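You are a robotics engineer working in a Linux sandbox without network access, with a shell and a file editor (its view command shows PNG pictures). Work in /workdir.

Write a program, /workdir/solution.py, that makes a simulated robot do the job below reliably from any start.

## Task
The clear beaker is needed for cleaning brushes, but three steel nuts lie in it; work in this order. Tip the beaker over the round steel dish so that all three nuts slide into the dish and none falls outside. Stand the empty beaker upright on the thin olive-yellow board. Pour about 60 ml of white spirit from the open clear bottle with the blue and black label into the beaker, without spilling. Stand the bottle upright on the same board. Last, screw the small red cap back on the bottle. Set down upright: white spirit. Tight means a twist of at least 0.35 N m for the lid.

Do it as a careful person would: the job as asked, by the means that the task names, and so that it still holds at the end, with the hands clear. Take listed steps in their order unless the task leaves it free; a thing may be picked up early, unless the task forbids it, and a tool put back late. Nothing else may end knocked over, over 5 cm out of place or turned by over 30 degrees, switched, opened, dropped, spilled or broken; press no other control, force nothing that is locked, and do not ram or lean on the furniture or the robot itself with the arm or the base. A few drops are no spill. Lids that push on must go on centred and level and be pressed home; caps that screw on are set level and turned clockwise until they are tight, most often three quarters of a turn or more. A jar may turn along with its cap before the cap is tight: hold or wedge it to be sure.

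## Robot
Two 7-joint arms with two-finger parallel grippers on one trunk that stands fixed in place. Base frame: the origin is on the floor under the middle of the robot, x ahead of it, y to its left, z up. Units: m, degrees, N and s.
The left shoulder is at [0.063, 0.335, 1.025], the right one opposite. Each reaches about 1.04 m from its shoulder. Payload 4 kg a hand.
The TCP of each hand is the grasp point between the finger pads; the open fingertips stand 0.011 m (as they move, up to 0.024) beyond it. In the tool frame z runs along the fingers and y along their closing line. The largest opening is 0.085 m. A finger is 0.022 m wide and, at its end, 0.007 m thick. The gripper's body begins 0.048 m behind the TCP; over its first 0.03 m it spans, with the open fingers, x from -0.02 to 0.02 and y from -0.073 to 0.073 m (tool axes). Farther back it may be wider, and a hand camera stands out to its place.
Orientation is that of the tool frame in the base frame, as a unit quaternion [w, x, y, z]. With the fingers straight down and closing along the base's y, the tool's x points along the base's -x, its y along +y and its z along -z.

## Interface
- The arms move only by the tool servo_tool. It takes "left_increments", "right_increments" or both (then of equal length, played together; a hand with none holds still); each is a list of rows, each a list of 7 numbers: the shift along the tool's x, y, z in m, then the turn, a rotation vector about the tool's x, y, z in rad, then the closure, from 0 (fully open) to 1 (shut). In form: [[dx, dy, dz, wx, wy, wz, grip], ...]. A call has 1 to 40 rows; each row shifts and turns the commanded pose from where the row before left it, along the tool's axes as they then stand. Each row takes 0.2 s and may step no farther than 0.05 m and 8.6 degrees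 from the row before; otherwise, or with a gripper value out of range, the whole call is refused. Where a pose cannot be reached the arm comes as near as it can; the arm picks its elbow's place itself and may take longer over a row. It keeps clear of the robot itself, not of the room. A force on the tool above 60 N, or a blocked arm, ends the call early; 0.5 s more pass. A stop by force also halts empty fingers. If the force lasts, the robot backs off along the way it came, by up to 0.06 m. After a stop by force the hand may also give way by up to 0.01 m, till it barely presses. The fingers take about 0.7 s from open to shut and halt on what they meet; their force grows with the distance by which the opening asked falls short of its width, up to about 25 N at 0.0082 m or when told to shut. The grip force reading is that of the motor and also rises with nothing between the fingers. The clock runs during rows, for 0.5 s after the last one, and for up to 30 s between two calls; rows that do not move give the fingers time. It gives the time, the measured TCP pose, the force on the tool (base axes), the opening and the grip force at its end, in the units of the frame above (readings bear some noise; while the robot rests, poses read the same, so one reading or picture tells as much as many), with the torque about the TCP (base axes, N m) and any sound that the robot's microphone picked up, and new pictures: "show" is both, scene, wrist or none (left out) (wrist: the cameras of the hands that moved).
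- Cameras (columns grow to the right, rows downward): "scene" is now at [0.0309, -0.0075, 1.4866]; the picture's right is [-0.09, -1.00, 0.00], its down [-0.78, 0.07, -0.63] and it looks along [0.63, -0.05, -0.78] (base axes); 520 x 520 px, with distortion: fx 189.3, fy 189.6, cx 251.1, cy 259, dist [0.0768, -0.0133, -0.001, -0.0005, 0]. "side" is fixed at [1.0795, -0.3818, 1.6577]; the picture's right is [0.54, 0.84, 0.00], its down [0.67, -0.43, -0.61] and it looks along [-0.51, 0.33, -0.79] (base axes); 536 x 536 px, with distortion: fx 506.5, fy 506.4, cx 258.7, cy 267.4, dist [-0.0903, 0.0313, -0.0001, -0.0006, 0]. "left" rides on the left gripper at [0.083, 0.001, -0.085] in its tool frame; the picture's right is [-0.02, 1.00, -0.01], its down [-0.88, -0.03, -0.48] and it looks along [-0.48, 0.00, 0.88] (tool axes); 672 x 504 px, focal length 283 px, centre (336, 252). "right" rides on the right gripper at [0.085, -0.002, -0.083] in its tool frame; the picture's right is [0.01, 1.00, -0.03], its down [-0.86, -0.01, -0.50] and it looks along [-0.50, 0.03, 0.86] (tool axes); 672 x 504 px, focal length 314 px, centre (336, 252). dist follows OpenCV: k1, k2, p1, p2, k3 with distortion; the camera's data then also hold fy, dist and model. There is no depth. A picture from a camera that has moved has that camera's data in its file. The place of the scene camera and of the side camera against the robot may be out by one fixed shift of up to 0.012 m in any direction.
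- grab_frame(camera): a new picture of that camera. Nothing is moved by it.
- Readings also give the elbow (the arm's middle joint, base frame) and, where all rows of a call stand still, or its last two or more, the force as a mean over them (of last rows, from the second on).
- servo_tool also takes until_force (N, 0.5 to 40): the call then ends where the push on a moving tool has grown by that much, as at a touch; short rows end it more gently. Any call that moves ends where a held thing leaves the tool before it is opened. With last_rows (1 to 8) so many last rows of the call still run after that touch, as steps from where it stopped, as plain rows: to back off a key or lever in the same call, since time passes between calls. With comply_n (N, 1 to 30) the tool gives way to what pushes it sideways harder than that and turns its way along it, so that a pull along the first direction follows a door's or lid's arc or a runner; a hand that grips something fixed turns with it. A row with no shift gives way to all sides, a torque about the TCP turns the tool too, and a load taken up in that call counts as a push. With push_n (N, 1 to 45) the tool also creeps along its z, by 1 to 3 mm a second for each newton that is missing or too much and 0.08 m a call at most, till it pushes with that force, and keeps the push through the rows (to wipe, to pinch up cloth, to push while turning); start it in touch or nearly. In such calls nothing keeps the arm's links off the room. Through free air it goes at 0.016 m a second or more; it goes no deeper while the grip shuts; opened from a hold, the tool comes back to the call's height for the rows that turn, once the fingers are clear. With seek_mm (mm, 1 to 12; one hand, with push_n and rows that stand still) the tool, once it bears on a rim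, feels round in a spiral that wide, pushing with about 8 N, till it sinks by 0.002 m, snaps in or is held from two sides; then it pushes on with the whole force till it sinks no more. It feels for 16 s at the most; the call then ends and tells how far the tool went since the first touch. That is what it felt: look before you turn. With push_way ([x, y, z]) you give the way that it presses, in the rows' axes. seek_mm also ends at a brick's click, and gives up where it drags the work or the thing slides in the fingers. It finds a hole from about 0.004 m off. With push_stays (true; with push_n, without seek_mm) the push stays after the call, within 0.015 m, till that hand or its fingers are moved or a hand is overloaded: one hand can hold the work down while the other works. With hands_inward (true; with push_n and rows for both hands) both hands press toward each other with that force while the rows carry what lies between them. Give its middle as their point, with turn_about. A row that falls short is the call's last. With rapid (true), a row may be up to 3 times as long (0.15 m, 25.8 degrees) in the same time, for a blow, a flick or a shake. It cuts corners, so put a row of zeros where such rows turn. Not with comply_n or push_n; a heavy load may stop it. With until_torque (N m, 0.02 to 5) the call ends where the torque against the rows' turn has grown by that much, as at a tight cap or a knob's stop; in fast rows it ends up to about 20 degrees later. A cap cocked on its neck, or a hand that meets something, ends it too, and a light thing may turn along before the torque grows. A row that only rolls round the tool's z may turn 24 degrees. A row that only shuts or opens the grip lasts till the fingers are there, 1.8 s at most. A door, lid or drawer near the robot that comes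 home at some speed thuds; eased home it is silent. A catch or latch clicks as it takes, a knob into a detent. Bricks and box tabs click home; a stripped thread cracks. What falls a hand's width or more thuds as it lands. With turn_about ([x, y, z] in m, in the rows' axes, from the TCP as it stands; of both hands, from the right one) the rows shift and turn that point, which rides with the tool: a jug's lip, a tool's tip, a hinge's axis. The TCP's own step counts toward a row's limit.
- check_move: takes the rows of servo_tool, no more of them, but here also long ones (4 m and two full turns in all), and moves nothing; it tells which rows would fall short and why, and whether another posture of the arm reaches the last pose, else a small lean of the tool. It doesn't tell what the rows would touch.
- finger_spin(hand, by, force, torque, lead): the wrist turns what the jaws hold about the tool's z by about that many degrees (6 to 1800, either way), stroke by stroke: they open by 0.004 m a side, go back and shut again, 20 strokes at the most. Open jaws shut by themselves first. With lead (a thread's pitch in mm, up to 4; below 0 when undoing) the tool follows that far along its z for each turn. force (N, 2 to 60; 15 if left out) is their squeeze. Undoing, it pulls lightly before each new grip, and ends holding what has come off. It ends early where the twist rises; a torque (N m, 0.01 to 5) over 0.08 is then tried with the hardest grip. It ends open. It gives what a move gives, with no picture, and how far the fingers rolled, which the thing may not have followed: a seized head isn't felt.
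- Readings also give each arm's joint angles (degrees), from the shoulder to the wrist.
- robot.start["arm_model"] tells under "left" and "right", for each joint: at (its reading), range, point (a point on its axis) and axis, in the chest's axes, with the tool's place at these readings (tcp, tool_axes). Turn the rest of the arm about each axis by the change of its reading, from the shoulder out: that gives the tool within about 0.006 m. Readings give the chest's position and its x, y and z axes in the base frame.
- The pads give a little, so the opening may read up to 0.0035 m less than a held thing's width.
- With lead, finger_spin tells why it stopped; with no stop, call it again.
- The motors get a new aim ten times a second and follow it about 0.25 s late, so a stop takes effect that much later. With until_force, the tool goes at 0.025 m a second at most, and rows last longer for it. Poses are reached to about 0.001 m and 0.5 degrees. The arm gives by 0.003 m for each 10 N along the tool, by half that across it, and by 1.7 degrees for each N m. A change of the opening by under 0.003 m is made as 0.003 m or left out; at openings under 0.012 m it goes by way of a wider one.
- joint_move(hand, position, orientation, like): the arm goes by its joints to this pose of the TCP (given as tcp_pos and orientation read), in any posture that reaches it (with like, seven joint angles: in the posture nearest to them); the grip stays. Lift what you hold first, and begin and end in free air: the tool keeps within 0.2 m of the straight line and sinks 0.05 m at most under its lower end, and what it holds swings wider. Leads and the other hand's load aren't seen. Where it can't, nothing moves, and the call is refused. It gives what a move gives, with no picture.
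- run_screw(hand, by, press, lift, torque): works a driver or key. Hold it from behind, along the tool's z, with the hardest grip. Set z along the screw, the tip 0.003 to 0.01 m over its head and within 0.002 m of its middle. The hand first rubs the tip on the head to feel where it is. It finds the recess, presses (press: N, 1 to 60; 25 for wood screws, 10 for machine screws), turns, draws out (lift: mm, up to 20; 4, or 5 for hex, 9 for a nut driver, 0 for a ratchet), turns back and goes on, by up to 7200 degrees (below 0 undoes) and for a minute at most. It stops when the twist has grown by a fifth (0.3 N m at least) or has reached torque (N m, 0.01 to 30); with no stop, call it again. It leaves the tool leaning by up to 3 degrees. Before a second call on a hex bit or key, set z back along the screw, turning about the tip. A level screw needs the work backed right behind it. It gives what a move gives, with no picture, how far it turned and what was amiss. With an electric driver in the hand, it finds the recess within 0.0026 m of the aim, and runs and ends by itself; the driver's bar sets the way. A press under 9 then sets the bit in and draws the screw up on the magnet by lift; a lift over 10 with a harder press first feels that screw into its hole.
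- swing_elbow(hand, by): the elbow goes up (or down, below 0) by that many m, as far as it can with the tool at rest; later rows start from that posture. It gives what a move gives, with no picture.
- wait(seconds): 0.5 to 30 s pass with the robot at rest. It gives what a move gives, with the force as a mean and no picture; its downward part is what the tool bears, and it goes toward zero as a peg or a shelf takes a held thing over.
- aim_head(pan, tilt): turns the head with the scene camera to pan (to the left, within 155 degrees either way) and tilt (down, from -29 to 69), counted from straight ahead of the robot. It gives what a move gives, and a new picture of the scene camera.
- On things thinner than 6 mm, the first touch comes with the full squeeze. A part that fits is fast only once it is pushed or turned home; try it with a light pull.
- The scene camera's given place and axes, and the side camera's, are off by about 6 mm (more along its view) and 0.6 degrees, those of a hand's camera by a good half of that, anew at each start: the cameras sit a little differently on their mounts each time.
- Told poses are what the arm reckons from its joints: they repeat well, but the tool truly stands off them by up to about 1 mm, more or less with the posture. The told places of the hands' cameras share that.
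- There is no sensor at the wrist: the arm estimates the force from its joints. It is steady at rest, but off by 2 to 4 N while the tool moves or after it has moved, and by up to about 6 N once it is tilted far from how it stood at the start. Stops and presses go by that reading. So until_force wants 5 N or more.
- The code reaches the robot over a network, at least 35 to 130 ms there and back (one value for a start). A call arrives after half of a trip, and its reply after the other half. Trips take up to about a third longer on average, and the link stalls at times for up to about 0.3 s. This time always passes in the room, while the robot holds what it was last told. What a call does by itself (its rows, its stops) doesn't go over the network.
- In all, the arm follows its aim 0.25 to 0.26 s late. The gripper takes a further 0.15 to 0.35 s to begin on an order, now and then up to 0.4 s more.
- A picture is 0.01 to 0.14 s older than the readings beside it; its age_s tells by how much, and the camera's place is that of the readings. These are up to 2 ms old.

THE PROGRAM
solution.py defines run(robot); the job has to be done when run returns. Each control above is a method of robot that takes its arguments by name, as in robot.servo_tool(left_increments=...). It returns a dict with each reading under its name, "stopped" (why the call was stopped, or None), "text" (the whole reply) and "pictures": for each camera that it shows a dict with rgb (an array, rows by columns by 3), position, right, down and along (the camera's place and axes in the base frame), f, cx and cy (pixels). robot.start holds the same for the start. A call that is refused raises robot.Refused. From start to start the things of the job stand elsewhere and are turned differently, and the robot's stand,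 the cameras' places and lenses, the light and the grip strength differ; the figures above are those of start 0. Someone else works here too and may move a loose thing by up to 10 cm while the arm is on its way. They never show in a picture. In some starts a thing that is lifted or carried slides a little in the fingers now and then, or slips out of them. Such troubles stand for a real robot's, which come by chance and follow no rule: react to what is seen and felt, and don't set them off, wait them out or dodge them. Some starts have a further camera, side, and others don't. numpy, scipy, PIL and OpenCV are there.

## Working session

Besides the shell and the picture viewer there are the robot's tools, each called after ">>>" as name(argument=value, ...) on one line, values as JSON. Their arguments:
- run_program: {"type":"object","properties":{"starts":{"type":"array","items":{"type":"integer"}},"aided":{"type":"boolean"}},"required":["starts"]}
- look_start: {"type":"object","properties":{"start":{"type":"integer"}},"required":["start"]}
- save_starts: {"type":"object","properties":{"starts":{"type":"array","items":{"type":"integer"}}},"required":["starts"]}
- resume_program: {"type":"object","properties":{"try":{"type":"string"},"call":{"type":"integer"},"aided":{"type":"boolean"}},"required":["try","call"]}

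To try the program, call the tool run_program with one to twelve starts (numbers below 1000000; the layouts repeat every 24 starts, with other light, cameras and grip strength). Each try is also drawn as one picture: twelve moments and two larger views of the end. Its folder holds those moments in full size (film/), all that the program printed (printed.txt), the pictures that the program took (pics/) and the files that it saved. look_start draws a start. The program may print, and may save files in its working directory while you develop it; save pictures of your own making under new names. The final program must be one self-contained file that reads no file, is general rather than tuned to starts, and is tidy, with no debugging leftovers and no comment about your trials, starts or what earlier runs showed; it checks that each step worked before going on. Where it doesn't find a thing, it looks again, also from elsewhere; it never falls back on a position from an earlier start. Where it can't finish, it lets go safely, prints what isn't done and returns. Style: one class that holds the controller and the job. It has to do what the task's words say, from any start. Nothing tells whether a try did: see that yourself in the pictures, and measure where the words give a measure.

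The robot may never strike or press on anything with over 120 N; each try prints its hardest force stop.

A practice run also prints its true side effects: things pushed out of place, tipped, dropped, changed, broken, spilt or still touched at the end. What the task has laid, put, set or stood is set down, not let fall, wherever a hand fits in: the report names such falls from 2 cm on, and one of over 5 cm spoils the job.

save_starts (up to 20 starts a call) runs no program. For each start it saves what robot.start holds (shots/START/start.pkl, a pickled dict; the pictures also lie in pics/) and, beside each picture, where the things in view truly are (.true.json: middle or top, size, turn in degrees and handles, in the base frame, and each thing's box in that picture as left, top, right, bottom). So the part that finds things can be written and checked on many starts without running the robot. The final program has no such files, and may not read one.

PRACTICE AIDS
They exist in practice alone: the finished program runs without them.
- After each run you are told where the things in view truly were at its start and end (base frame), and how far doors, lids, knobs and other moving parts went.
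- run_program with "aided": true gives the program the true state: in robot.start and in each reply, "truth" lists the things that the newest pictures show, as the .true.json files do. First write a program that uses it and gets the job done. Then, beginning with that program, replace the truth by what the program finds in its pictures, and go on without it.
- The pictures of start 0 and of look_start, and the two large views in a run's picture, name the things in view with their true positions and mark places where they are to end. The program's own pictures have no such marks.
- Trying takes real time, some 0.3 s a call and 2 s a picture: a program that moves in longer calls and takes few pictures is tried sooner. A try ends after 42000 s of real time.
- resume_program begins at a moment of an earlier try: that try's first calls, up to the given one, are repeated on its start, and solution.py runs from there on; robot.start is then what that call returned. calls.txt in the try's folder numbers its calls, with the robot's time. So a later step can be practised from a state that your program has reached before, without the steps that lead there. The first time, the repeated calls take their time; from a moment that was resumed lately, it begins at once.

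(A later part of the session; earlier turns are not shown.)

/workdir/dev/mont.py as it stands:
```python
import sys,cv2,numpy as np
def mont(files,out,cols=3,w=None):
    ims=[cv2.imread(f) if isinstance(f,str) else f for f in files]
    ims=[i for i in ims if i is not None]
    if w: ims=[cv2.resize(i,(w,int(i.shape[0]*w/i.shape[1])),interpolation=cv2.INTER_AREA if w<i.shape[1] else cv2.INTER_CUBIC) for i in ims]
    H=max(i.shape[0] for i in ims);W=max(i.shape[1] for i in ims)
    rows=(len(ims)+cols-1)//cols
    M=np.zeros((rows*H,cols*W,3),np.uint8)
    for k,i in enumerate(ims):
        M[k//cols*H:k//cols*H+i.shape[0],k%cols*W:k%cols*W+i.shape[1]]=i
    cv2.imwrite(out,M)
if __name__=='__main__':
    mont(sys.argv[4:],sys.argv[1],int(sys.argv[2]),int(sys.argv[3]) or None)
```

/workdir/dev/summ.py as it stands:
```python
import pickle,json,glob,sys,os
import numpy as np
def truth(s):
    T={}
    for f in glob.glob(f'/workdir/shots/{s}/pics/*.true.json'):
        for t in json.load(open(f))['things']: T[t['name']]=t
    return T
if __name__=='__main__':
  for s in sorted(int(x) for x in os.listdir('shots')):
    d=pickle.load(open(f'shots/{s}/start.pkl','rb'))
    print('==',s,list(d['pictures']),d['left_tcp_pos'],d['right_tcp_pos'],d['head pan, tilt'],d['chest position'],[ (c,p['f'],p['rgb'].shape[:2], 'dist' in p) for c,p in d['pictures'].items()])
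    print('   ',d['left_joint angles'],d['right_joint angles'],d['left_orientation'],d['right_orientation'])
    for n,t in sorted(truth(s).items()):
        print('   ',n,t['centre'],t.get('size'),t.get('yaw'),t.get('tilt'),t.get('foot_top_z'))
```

View /tmp/a.png

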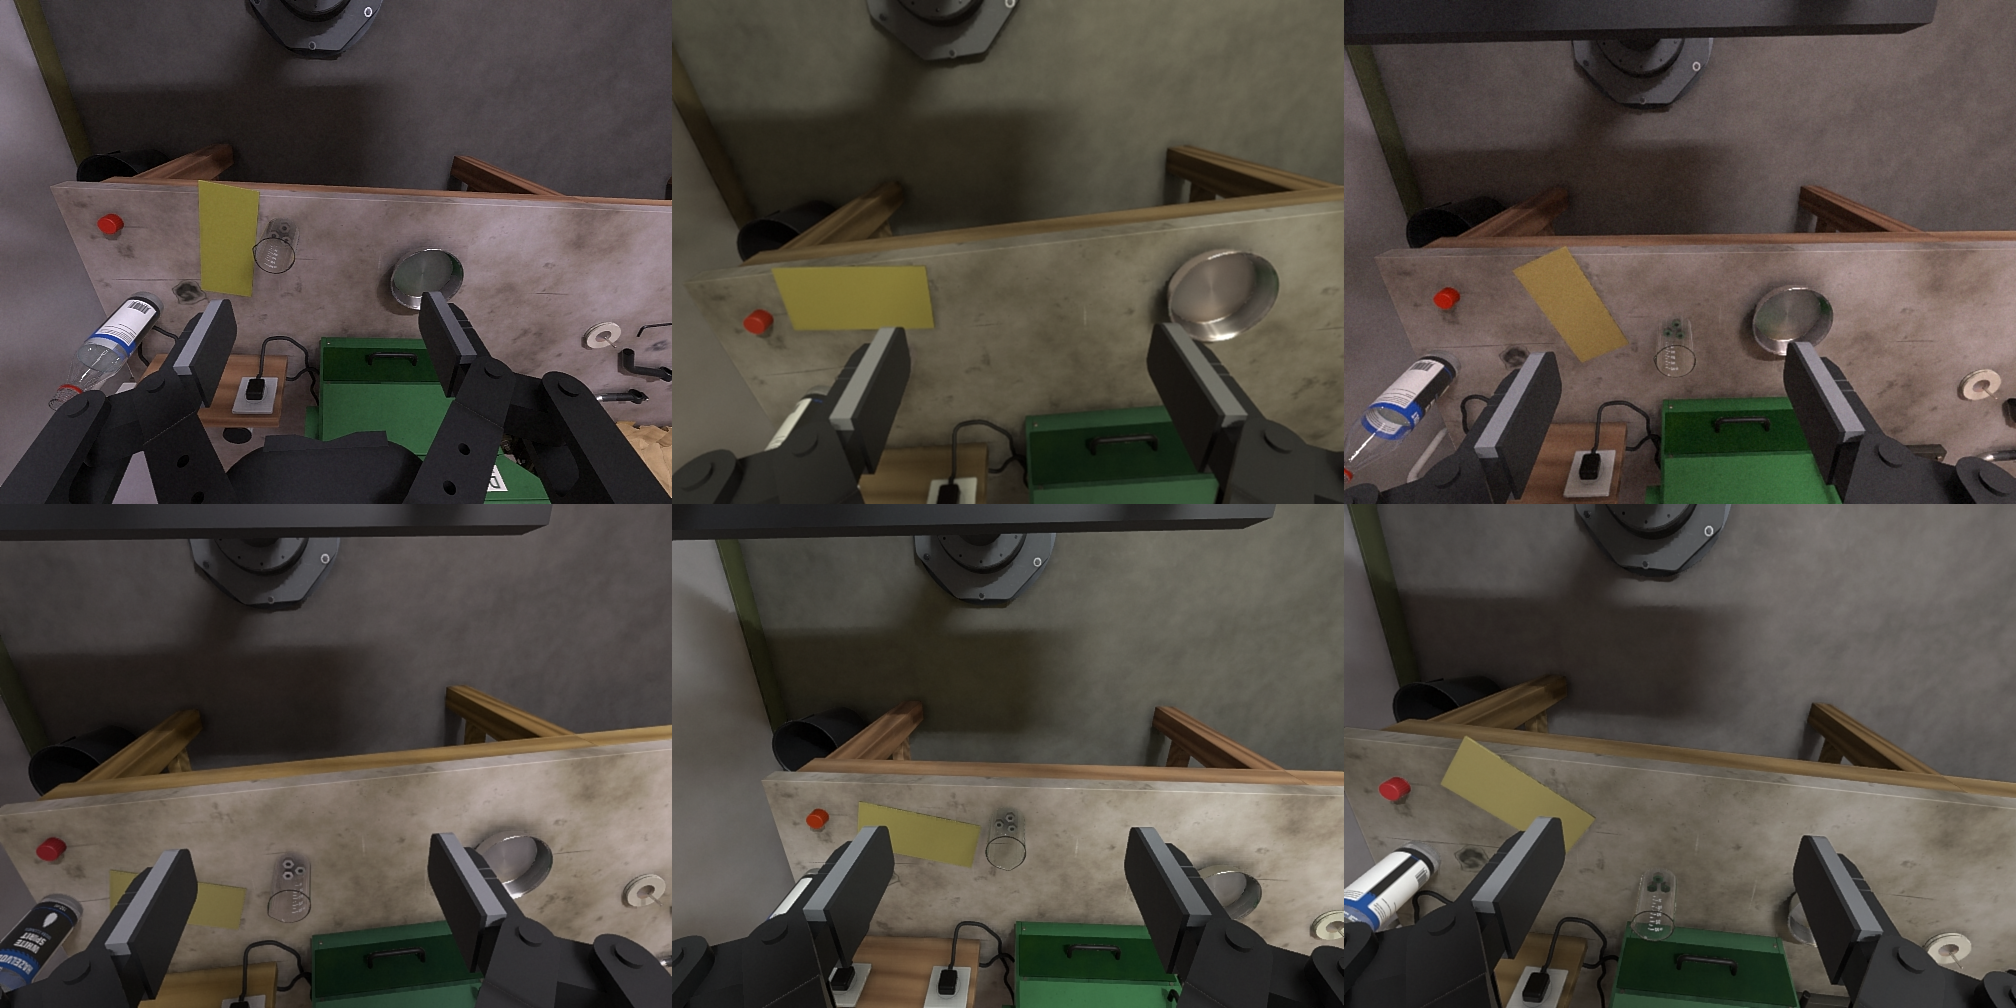

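View /tmp/b.png

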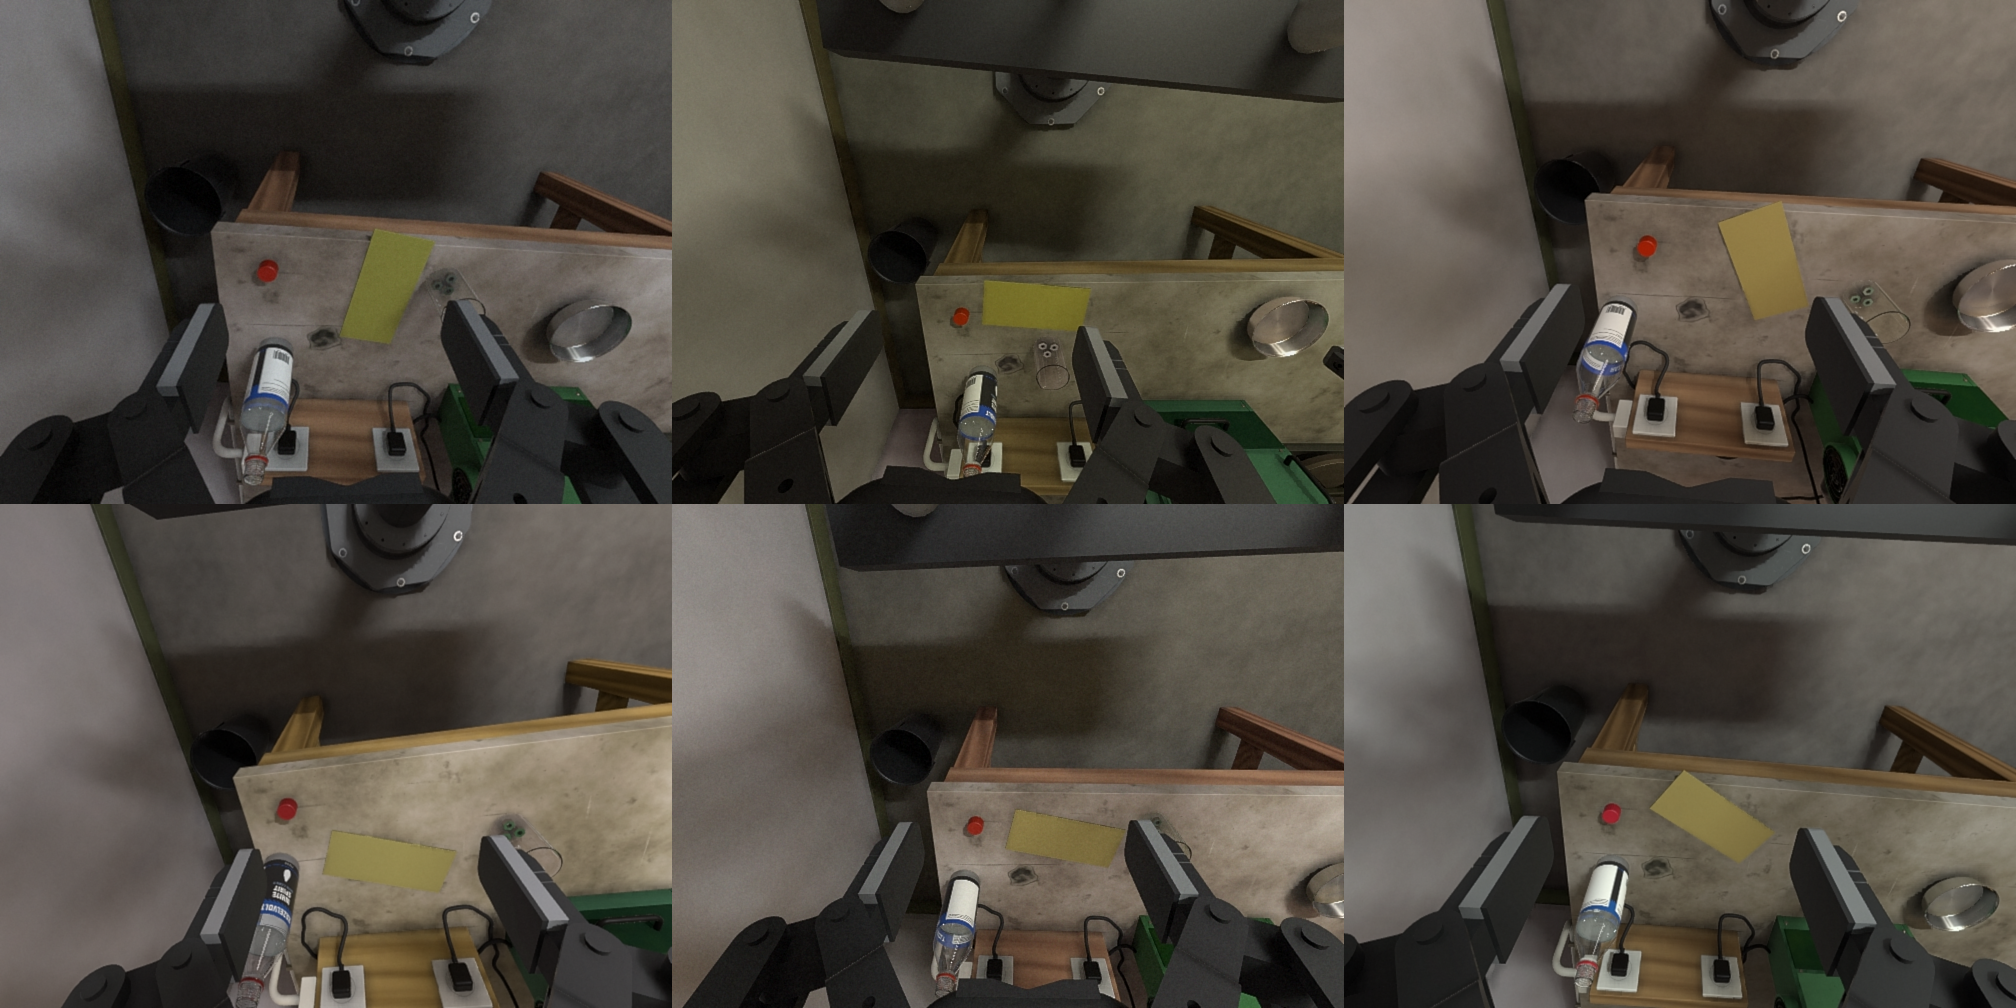

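View /tmp/c.png

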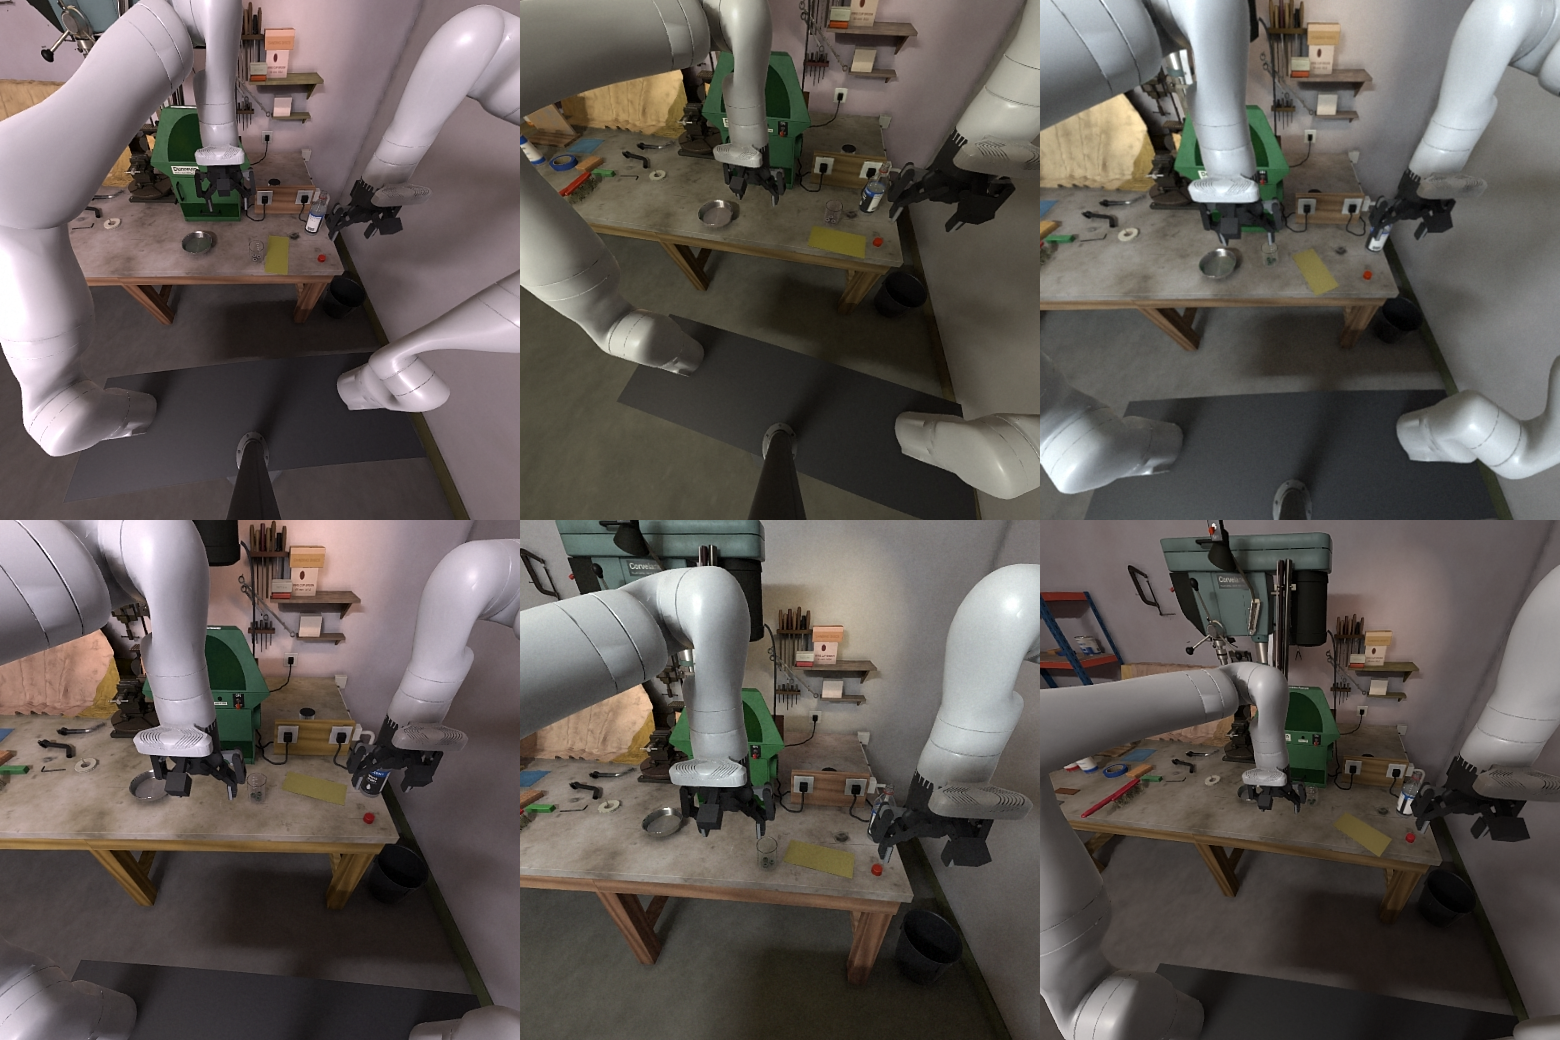

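View /tmp/d.png

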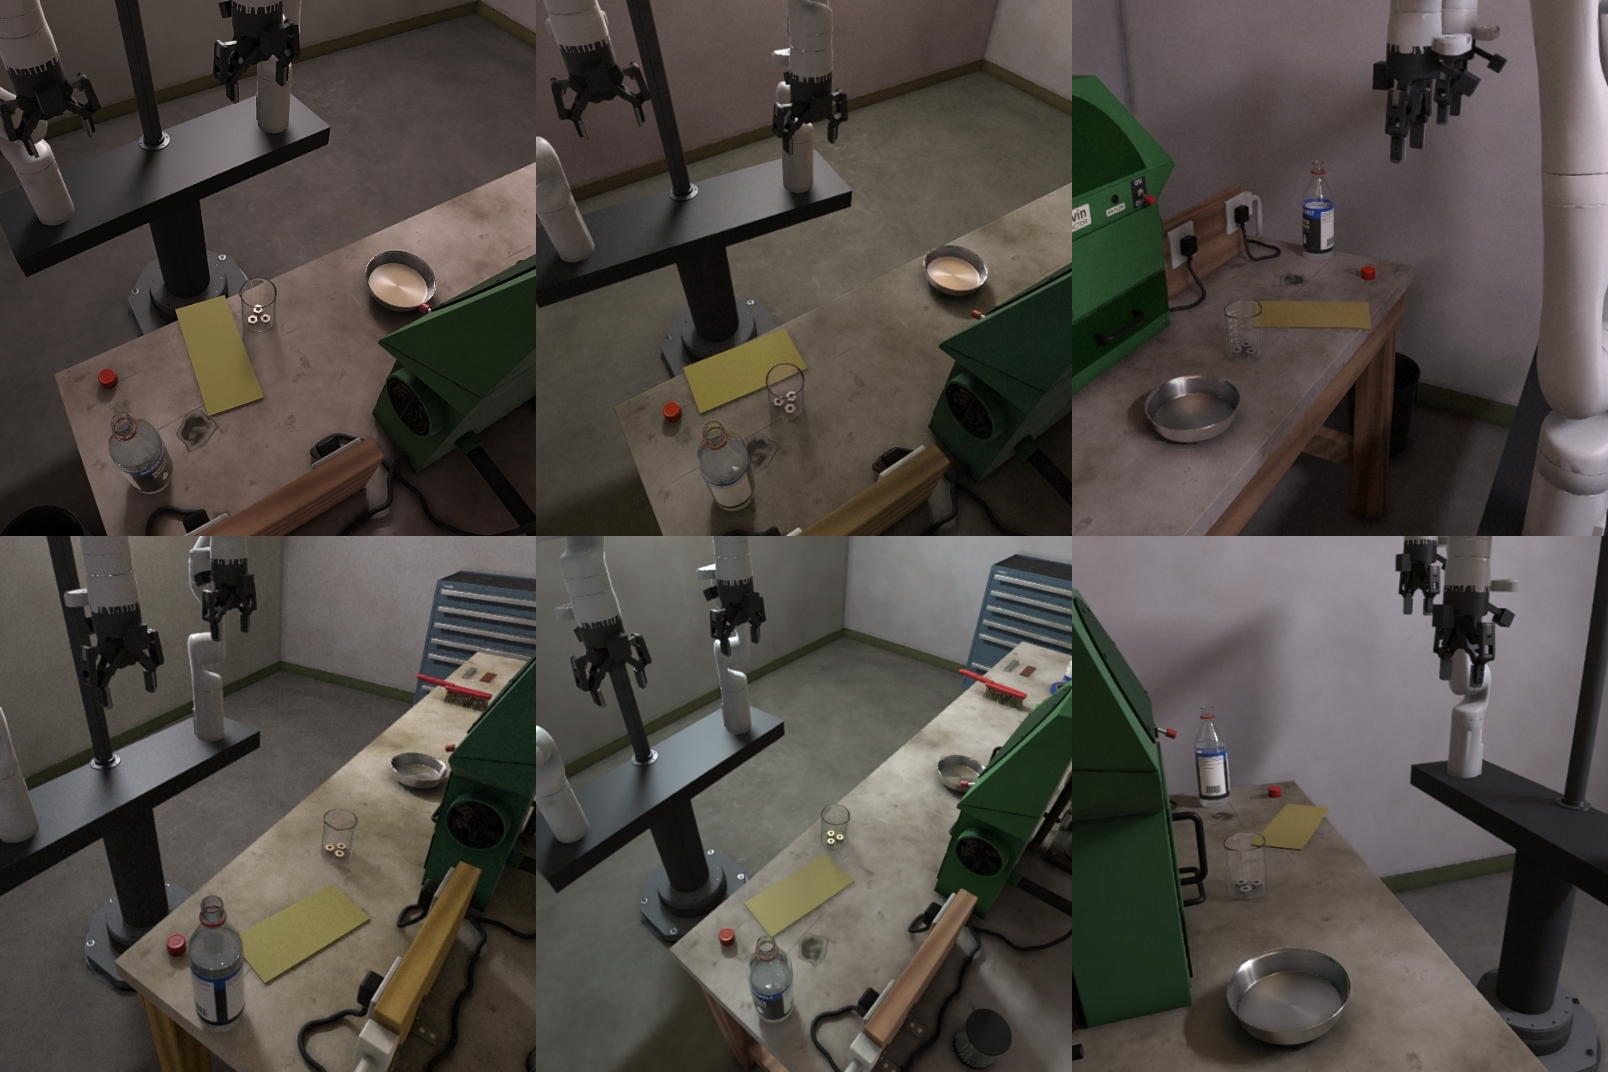

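>>> save_starts(starts=[12,13,14,15,16,17,18,19,20,21,22,23,24,25,48,49])

```text
shots/12: start.pkl, pics/000_scene.true.json, pics/000_right.true.json, pics/000_left.true.json, pics/000_side.true.json
shots/13: start.pkl, pics/000_scene.true.json, pics/000_right.true.json, pics/000_left.true.json, pics/000_side.true.json
shots/14: start.pkl, pics/000_scene.true.json, pics/000_right.true.json, pics/000_left.true.json, pics/000_side.true.json
shots/15: start.pkl, pics/000_scene.true.json, pics/000_right.true.json, pics/000_left.true.json, pics/000_side.true.json
shots/16: start.pkl, pics/000_scene.true.json, pics/000_right.true.json, pics/000_left.true.json, pics/000_side.true.json
shots/17: start.pkl, pics/000_scene.true.json, pics/000_right.true.json, pics/000_left.true.json, pics/000_side.true.json
shots/18: start.pkl, pics/000_scene.true.json, pics/000_right.true.json, pics/000_left.true.json, pics/000_side.true.json
shots/19: start.pkl, pics/000_scene.true.json, pics/000_right.true.json, pics/000_left.true.json, pics/000_side.true.json
shots/20: start.pkl, pics/000_scene.true.json, pics/000_right.true.json, pics/000_left.true.json, pics/000_side.true.json
shots/21: start.pkl, pics/000_scene.true.json, pics/000_right.true.json, pics/000_left.true.json, pics/000_side.true.json
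shots/22: start.pkl, pics/000_scene.true.json, pics/000_right.true.json, pics/000_left.true.json, pics/000_side.true.json
shots/23: start.pkl, pics/000_scene.true.json, pics/000_right.true.json, pics/000_left.true.json, pics/000_side.true.json
shots/24: start.pkl, pics/000_scene.true.json, pics/000_right.true.json, pics/000_left.true.json, pics/000_side.true.json
shots/25: start.pkl, pics/000_scene.true.json, pics/000_right.true.json, pics/000_left.true.json, pics/000_side.true.json
shots/48: start.pkl, pics/000_scene.true.json, pics/000_right.true.json, pics/000_left.true.json, pics/000_side.true.json
shots/49: start.pkl, pics/000_scene.true.json, pics/000_right.true.json, pics/000_left.true.json, pics/000_side.true.json
```

```bash
cd /workdir; cat > dev/summ2.py <<'E'
import pickle,json,glob,sys,os
import numpy as np
from summ import truth
for s in sorted(int(x) for x in os.listdir('shots')):
    d=pickle.load(open(f'shots/{s}/start.pkl','rb'))
    T=truth(s)
    def c(n):
        return '%6.3f %6.3f'%tuple(T[n]['centre'][:2]) if n in T else ' '*13
    b=T['painted hardboard offcut']
    print('%2d'%s,'z',b['foot_top_z'][0],'bk',c('lab beaker'),'%4d'%T['lab beaker']['yaw'],'dish',c('steel parts dish'),'brd',c('painted hardboard offcut'),'%4d'%((b['yaw']+180)%180-90),b['size'][:2],'bot',c('white spirit bottle'),'lid',c('lid'),T.get('lid',{}).get('tilt'),'sw',c('extractor switch'), set(T)-{'lab beaker','steel parts dish','painted hardboard offcut','white spirit bottle','lid','extractor switch'})
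S={}
for s in sorted(int(x) for x in os.listdir('shots')):
    for n,t in truth(s).items():
        if n!='painted hardboard offcut': S.setdefault(n,set()).add(str(t.get('size')))
print(S)
E
python3 dev/summ2.py; python3 dev/mont.py /tmp/b.png 4 500 shots/{6,7,8,9,10,11,12,13,14,15,16,17,18,19,20,21,22,23,24,48}/pics/000_right.png
```

```text
 0 z 0.76 bk  0.609 -0.076   63 dish  0.711  0.217 brd  0.632 -0.186  -13 [0.109, 0.247] bot  0.775 -0.398 lid  0.575 -0.393 0 sw  0.881  0.041 set()
 1 z 0.767 bk  0.733 -0.012  149 dish  0.603  0.489 brd  0.621 -0.056  -90 [0.115, 0.233] bot  0.841 -0.162 lid               None sw               {'steel nut'}
 2 z 0.753 bk  0.665  0.081   76 dish  0.633  0.302 brd  0.611 -0.109   23 [0.112, 0.237] bot  0.731 -0.397 lid               None sw               set()
 3 z 0.758 bk  0.703  0.078  112 dish  0.707  0.486 brd  0.768 -0.144   74 [0.11, 0.244] bot  0.764 -0.357 lid  0.623 -0.322 0 sw               set()
 4 z 0.756 bk  0.658  0.092 -172 dish  0.817  0.530 brd  0.693 -0.092   76 [0.11, 0.244] bot  0.816 -0.323 lid               None sw               set()
 5 z 0.751 bk  0.820  0.118   94 dish  0.840  0.434 brd  0.659 -0.123   55 [0.11, 0.239] bot  0.799 -0.333 lid               None sw               set()
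 6 z 0.754 bk  0.552 -0.029   -3 dish  0.704  0.332 brd  0.658 -0.256   25 [0.112, 0.24] bot  0.641 -0.438 lid               None sw  0.840  0.052 {'steel nut'}
 7 z 0.752 bk  0.798  0.102  162 dish  0.668  0.279 brd  0.718 -0.181  -12 [0.109, 0.249] bot  0.743 -0.347 lid               None sw               set()
 8 z 0.752 bk  0.775  0.147  175 dish  0.697  0.490 brd  0.650 -0.096   21 [0.112, 0.241] bot  0.747 -0.312 lid               None sw               set()
 9 z 0.754 bk  0.611  0.084  -43 dish  0.738  0.358 brd  0.740 -0.139  -46 [0.111, 0.245] bot  0.784 -0.374 lid               None sw               set()
10 z 0.769 bk  0.819  0.121   86 dish  0.677  0.452 brd  0.670  0.111  -76 [0.113, 0.235] bot  0.847 -0.236 lid  0.666 -0.259 0 sw               set()
11 z 0.763 bk  0.714  0.087   21 dish  0.772  0.340 brd  0.726 -0.127  -26 [0.109, 0.248] bot  0.785 -0.368 lid               None sw               set()
12 z 0.751 bk  0.737  0.173   69 dish  0.723  0.557 brd  0.630 -0.061  -59 [0.109, 0.241] bot  0.792 -0.273 lid               None sw               set()
13 z 0.762 bk  0.608  0.073   47 dish  0.749  0.279 brd  0.626 -0.202   13 [0.112, 0.234] bot  0.694 -0.373 lid  0.578 -0.354 0 sw  0.881  0.077 {'steel nut'}
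14 z 0.768 bk  0.626  0.095 -134 dish  0.602  0.371 brd  0.603 -0.105  -30 [0.116, 0.248] bot  0.764 -0.285 lid               None sw               set()
15 z 0.762 bk  0.705  0.111 -150 dish  0.860  0.419 brd  0.765 -0.162   74 [0.112, 0.241] bot  0.717 -0.386 lid               None sw               set()
16 z 0.765 bk  0.646  0.165  151 dish  0.745  0.402 brd  0.716 -0.007    0 [0.108, 0.245] bot  0.885 -0.142 lid               None sw               set()
17 z 0.763 bk  0.613  0.010 -105 dish  0.695  0.306 brd  0.775 -0.183   72 [0.115, 0.232] bot  0.798 -0.416 lid               None sw               {'steel nut'}
18 z 0.754 bk  0.599  0.159  118 dish  0.617  0.515 brd  0.663 -0.050   43 [0.11, 0.242] bot  0.825 -0.239 lid  0.654 -0.240 0 sw               set()
19 z 0.752 bk  0.688 -0.054  -96 dish  0.752  0.307 brd  0.710 -0.242   32 [0.116, 0.249] bot  0.748 -0.459 lid               None sw  0.886  0.044 set()
20 z 0.751 bk  0.715  0.092 -109 dish  0.646  0.333 brd  0.680 -0.113   17 [0.108, 0.239] bot  0.745 -0.354 lid               None sw               set()
21 z 0.752 bk  0.650  0.097  -20 dish  0.783  0.334 brd  0.828 -0.133  -83 [0.11, 0.244] bot  0.821 -0.359 lid               None sw               set()
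22 z 0.763 bk  0.626  0.195 -105 dish  0.597  0.477 brd  0.761  0.006   73 [0.112, 0.243] bot  0.869 -0.203 lid               None sw               set()
23 z 0.767 bk  0.676  0.093 -164 dish  0.678  0.349 brd  0.621 -0.090   36 [0.116, 0.241] bot  0.818 -0.298 lid  0.611 -0.256 0 sw               set()
24 z 0.76 bk  0.609 -0.076   63 dish  0.711  0.217 brd  0.632 -0.186  -13 [0.109, 0.247] bot  0.775 -0.398 lid               None sw  0.881  0.041 set()
25 z 0.767 bk  0.733 -0.012  149 dish  0.603  0.489 brd  0.621 -0.056  -90 [0.115, 0.233] bot  0.841 -0.162 lid  0.655 -0.219 0 sw               set()
48 z 0.76 bk  0.609 -0.076   63 dish  0.711  0.217 brd  0.632 -0.186  -13 [0.109, 0.247] bot  0.775 -0.398 lid               None sw  0.881  0.041 set()
49 z 0.767 bk  0.733 -0.012  149 dish  0.603  0.489 brd  0.621 -0.056  -90 [0.115, 0.233] bot  0.841 -0.162 lid               None sw               {'steel nut'}
{'lab beaker': {'[0.075, 0.071, 0.095]'}, 'steel parts dish': {'[0.15, 0.146, 0.042]'}, 'white spirit bottle': {'[0.076, 0.076, 0.243]'}, 'extractor switch': {'None'}, 'lid': {'[0.035, 0.035, 0.022]'}, 'steel nut': {'[0.018, 0.016, 0.009]', '[0.018, 0.016, 0.008]', '[0.021, 0.018, 0.008]'}}
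```

View /tmp/b.png

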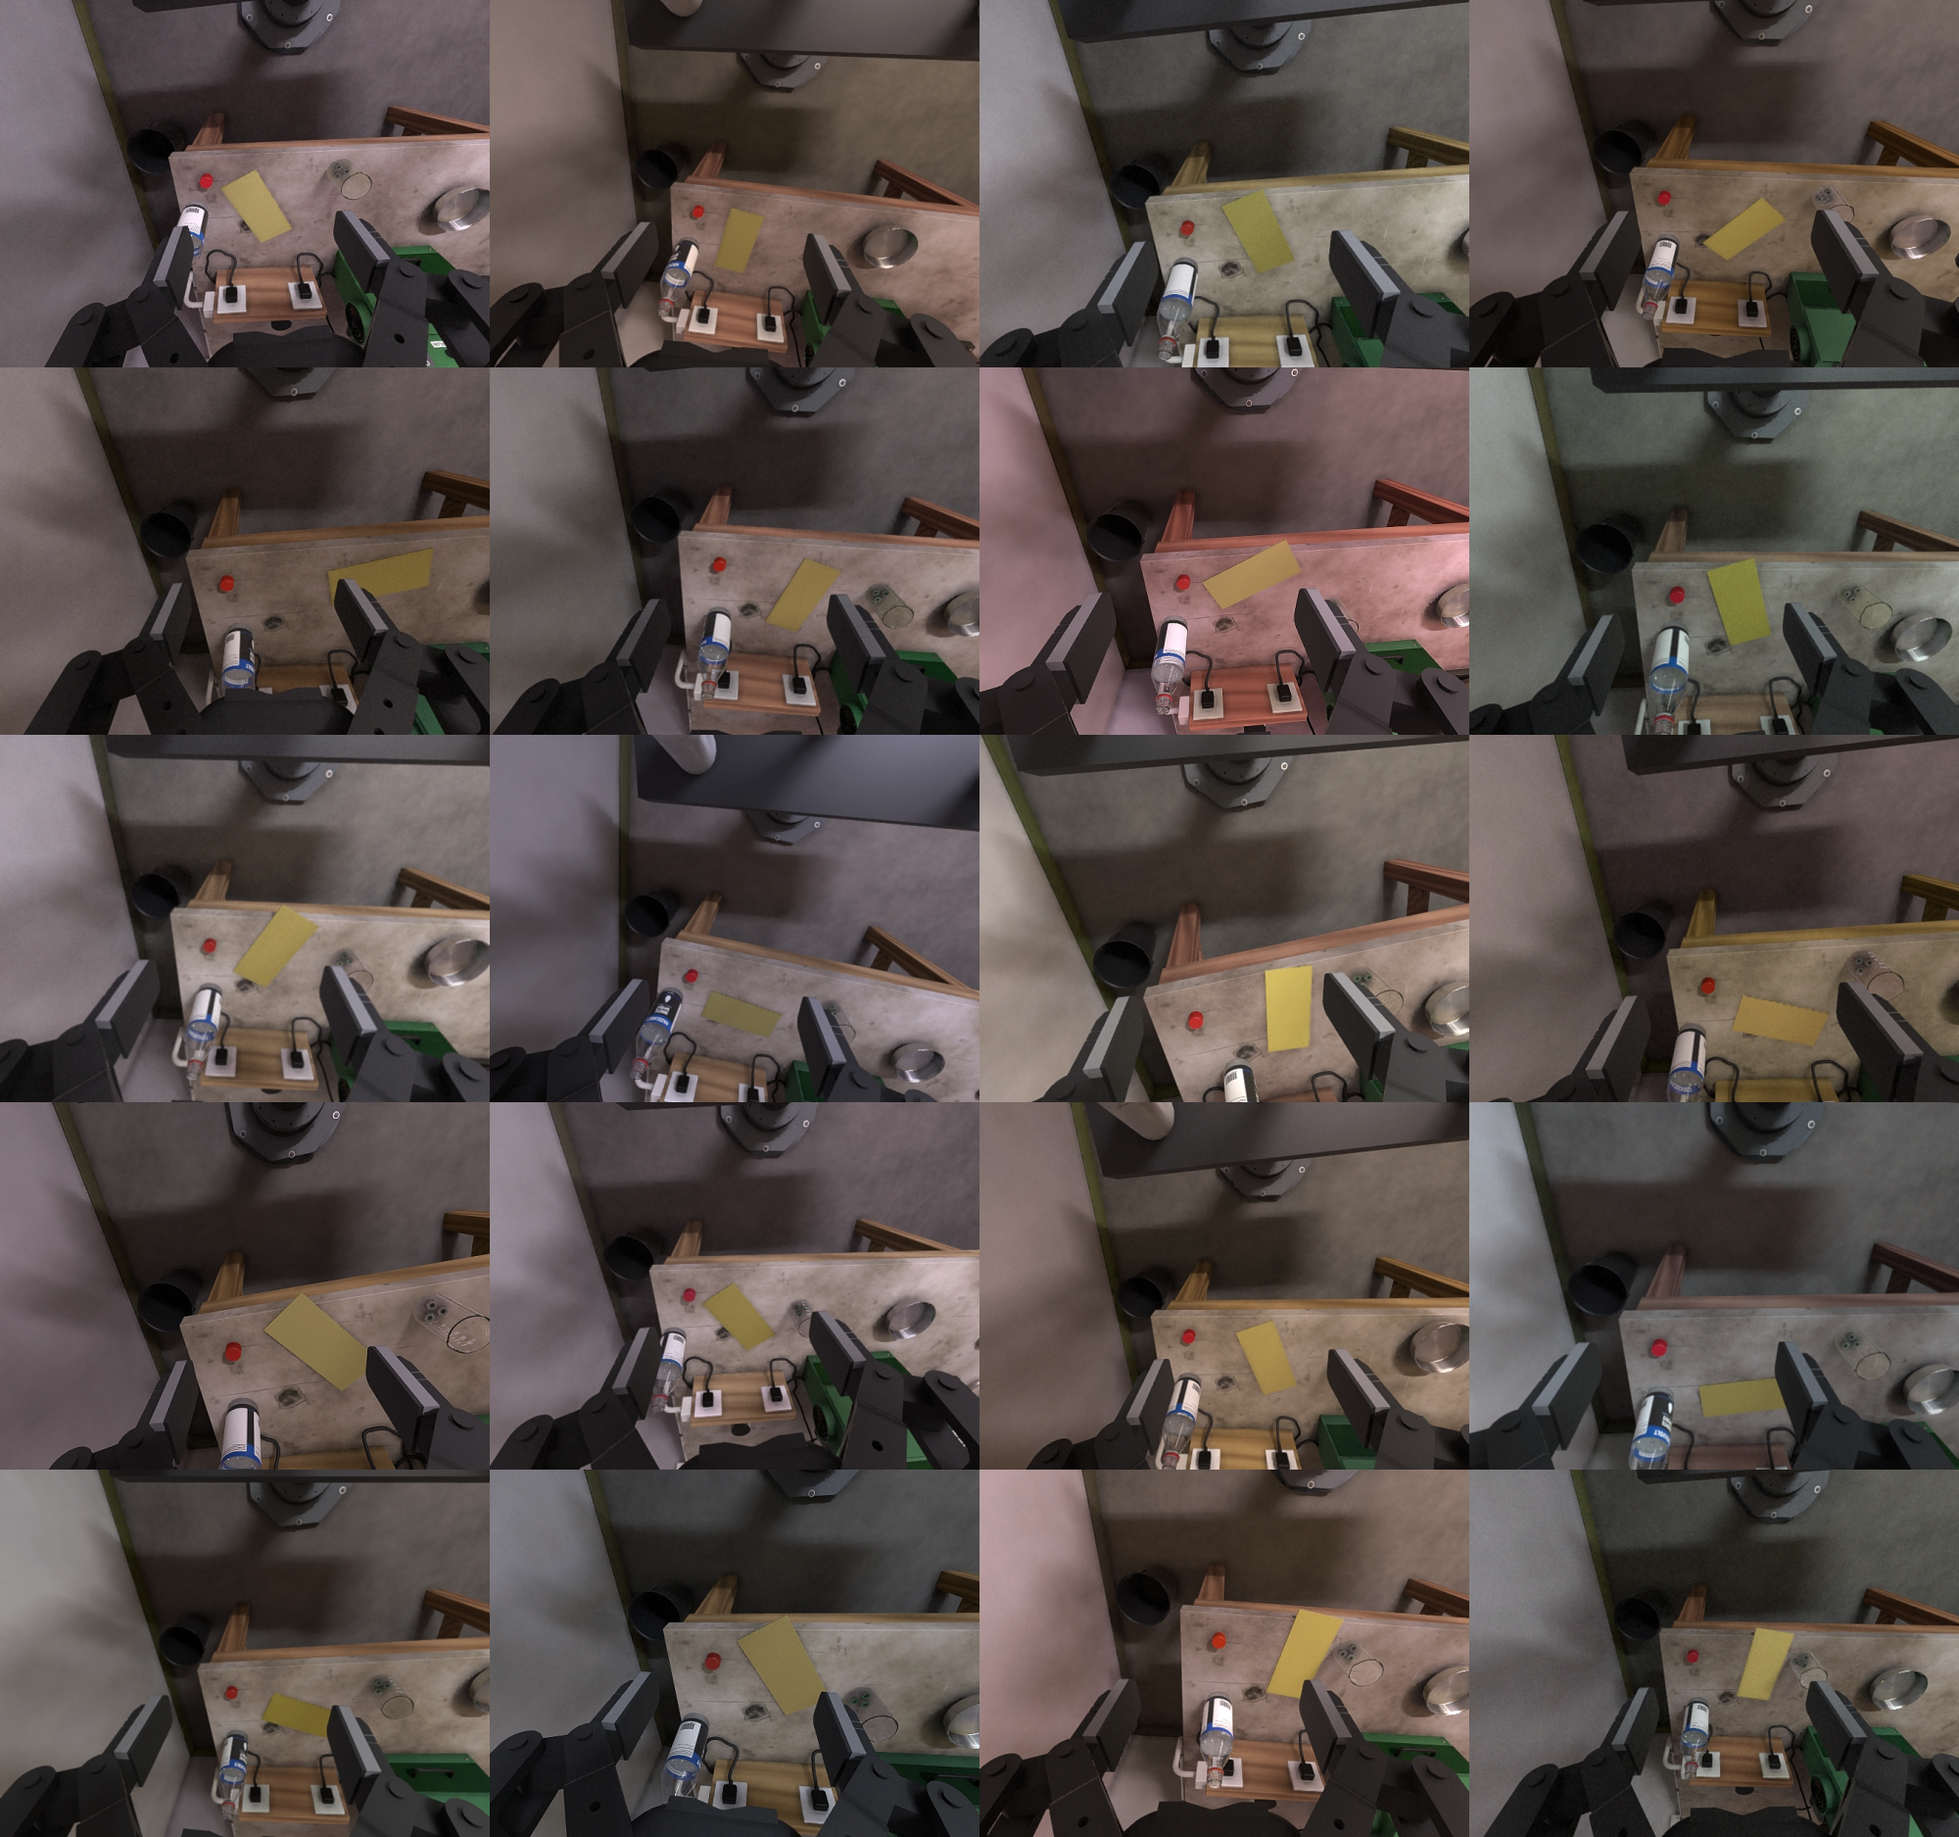

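```bash
cd /workdir; python3 -c "
import cv2,scipy,numpy,PIL;print(cv2.__version__,scipy.__version__,numpy.__version__,PIL.__version__, hasattr(cv2,'SIFT_create'))
for m in ['matplotlib','sklearn','torch','numba']:
    try: __import__(m);print(m,'ok')
    except Exception as e: print(m,'no')
"
cat > dev/geo.py <<'E'
import numpy as np,cv2,pickle
def proj(p,X):
    X=np.asarray(X,float)
    R=np.array([p['right'],p['down'],p['along']])
    c=(X-np.array(p['position']))@R.T
    z=np.where(c[...,2]>1e-3,c[...,2],np.nan)
    x=c[...,0]/z;y=c[...,1]/z
    if 'dist' in p:
        k1,k2,p1,p2,k3=p['dist'];r2=x*x+y*y;k=1+k1*r2+k2*r2**2+k3*r2**3
        x,y=x*k+2*p1*x*y+p2*(r2+2*x*x),y*k+p1*(r2+2*y*y)+2*p2*x*y
    return np.stack([p['f']*x+p['cx'],p.get('fy',p['f'])*y+p['cy']],-1)
def ray(p,uv):
    uv=np.asarray(uv,float).reshape(-1,1,2)
    K=np.array([[p['f'],0,p['cx']],[0,p.get('fy',p['f']),p['cy']],[0,0,1]])
    n=cv2.undistortPoints(uv,K,np.array(p.get('dist',np.zeros(5)),float)).reshape(-1,2)
    R=np.array([p['right'],p['down'],p['along']])
    d=np.c_[n,np.ones(len(n))]@R
    return d/np.linalg.norm(d,axis=1)[:,None]
def onz(p,uv,z):
    d=ray(p,uv);o=np.array(p['position'])
    return o+d*((z-o[2])/d[:,2])[:,None]
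def tri(obs):
    A=np.zeros((3,3));b=np.zeros(3)
    for p,uv in obs:
        d=ray(p,uv)[0];M=np.eye(3)-np.outer(d,d);A+=M;b+=M@np.array(p['position'])
    return np.linalg.solve(A,b)
def ortho(p,z,x0=0.35,x1=1.15,y0=-0.75,y1=0.85,res=0.002):
    xs=np.arange(x1,x0,-res);ys=np.arange(y1,y0,-res)
    X=np.stack(np.broadcast_arrays(xs[:,None],ys[None,:],z),-1)
    uv=np.nan_to_num(proj(p,X),nan=-1).astype(np.float32)
    return cv2.remap(p['rgb'],uv[...,0],uv[...,1],cv2.INTER_LINEAR)
def start(s): return pickle.load(open(f'/workdir/shots/{s}/start.pkl','rb'))
E
cd dev; python3 -c "
from geo import *
np.set_printoptions(precision=3,suppress=True)
P=start(0)['pictures']
print('wall',onz(P['right'],[[100,5],[140,200],[160,300]],0))
print('bench',onz(P['right'],[[212,232],[660,250],[228,380]],0.76))
print('bench',onz(P['left'],[[52,187],[660,206],[110,318]],0.76))
print('green base',onz(P['left'],[[320,338],[425,340]],0.76))
print('socket',tri([(P['right'],(395,440)),(P['left'],(256,390))]))
print('socket box corner',tri([(P['right'],(415,400)),(P['left'],(286,357))]))
print('green corner',tri([(P['side'],(379,342)),(P['left'],(320,440))]))
m=start(0)['arm_model']['left']
p=np.array(m['point']);print(np.linalg.norm(np.diff(p,axis=0),axis=1))
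"
python3 - <<'E'
import cv2
a=cv2.imread('/workdir/shots/2/pics/000_side.png')[0:200,280:480]
b=cv2.imread('/workdir/shots/5/pics/000_side.png')[0:200,290:490]
c=cv2.imread('/workdir/shots/2/pics/000_side.png')[140:290,170:320]
d=cv2.imread('/workdir/shots/3/pics/000_side.png')[0:200,20:280]
from mont import mont
mont([a,b,c,d],'/tmp/a.png',2,700)
E
```

```text
4.12.0 1.16.1 2.3.5 12.3.0 True
matplotlib no
sklearn no
torch no
numba no
wall [[ 0.115 -0.975  0.   ]
 [ 0.744 -1.043  0.   ]
 [ 1.26  -1.101  0.   ]]
bench [[ 0.51  -0.479  0.76 ]
 [ 0.55   0.311  0.76 ]
 [ 0.881 -0.513  0.76 ]]
bench [[ 0.508 -0.488  0.76 ]
 [ 0.575  0.652  0.76 ]
 [ 0.818 -0.508  0.76 ]]
green base [[ 0.9   -0.021  0.76 ]
 [ 0.916  0.242  0.76 ]]
socket [ 0.922 -0.154  0.881]
socket box corner [ 0.904 -0.098  0.807]
green corner [ 0.871 -0.023  1.006]
[0.129 0.21  0.211 0.208 0.106 0.168]
```

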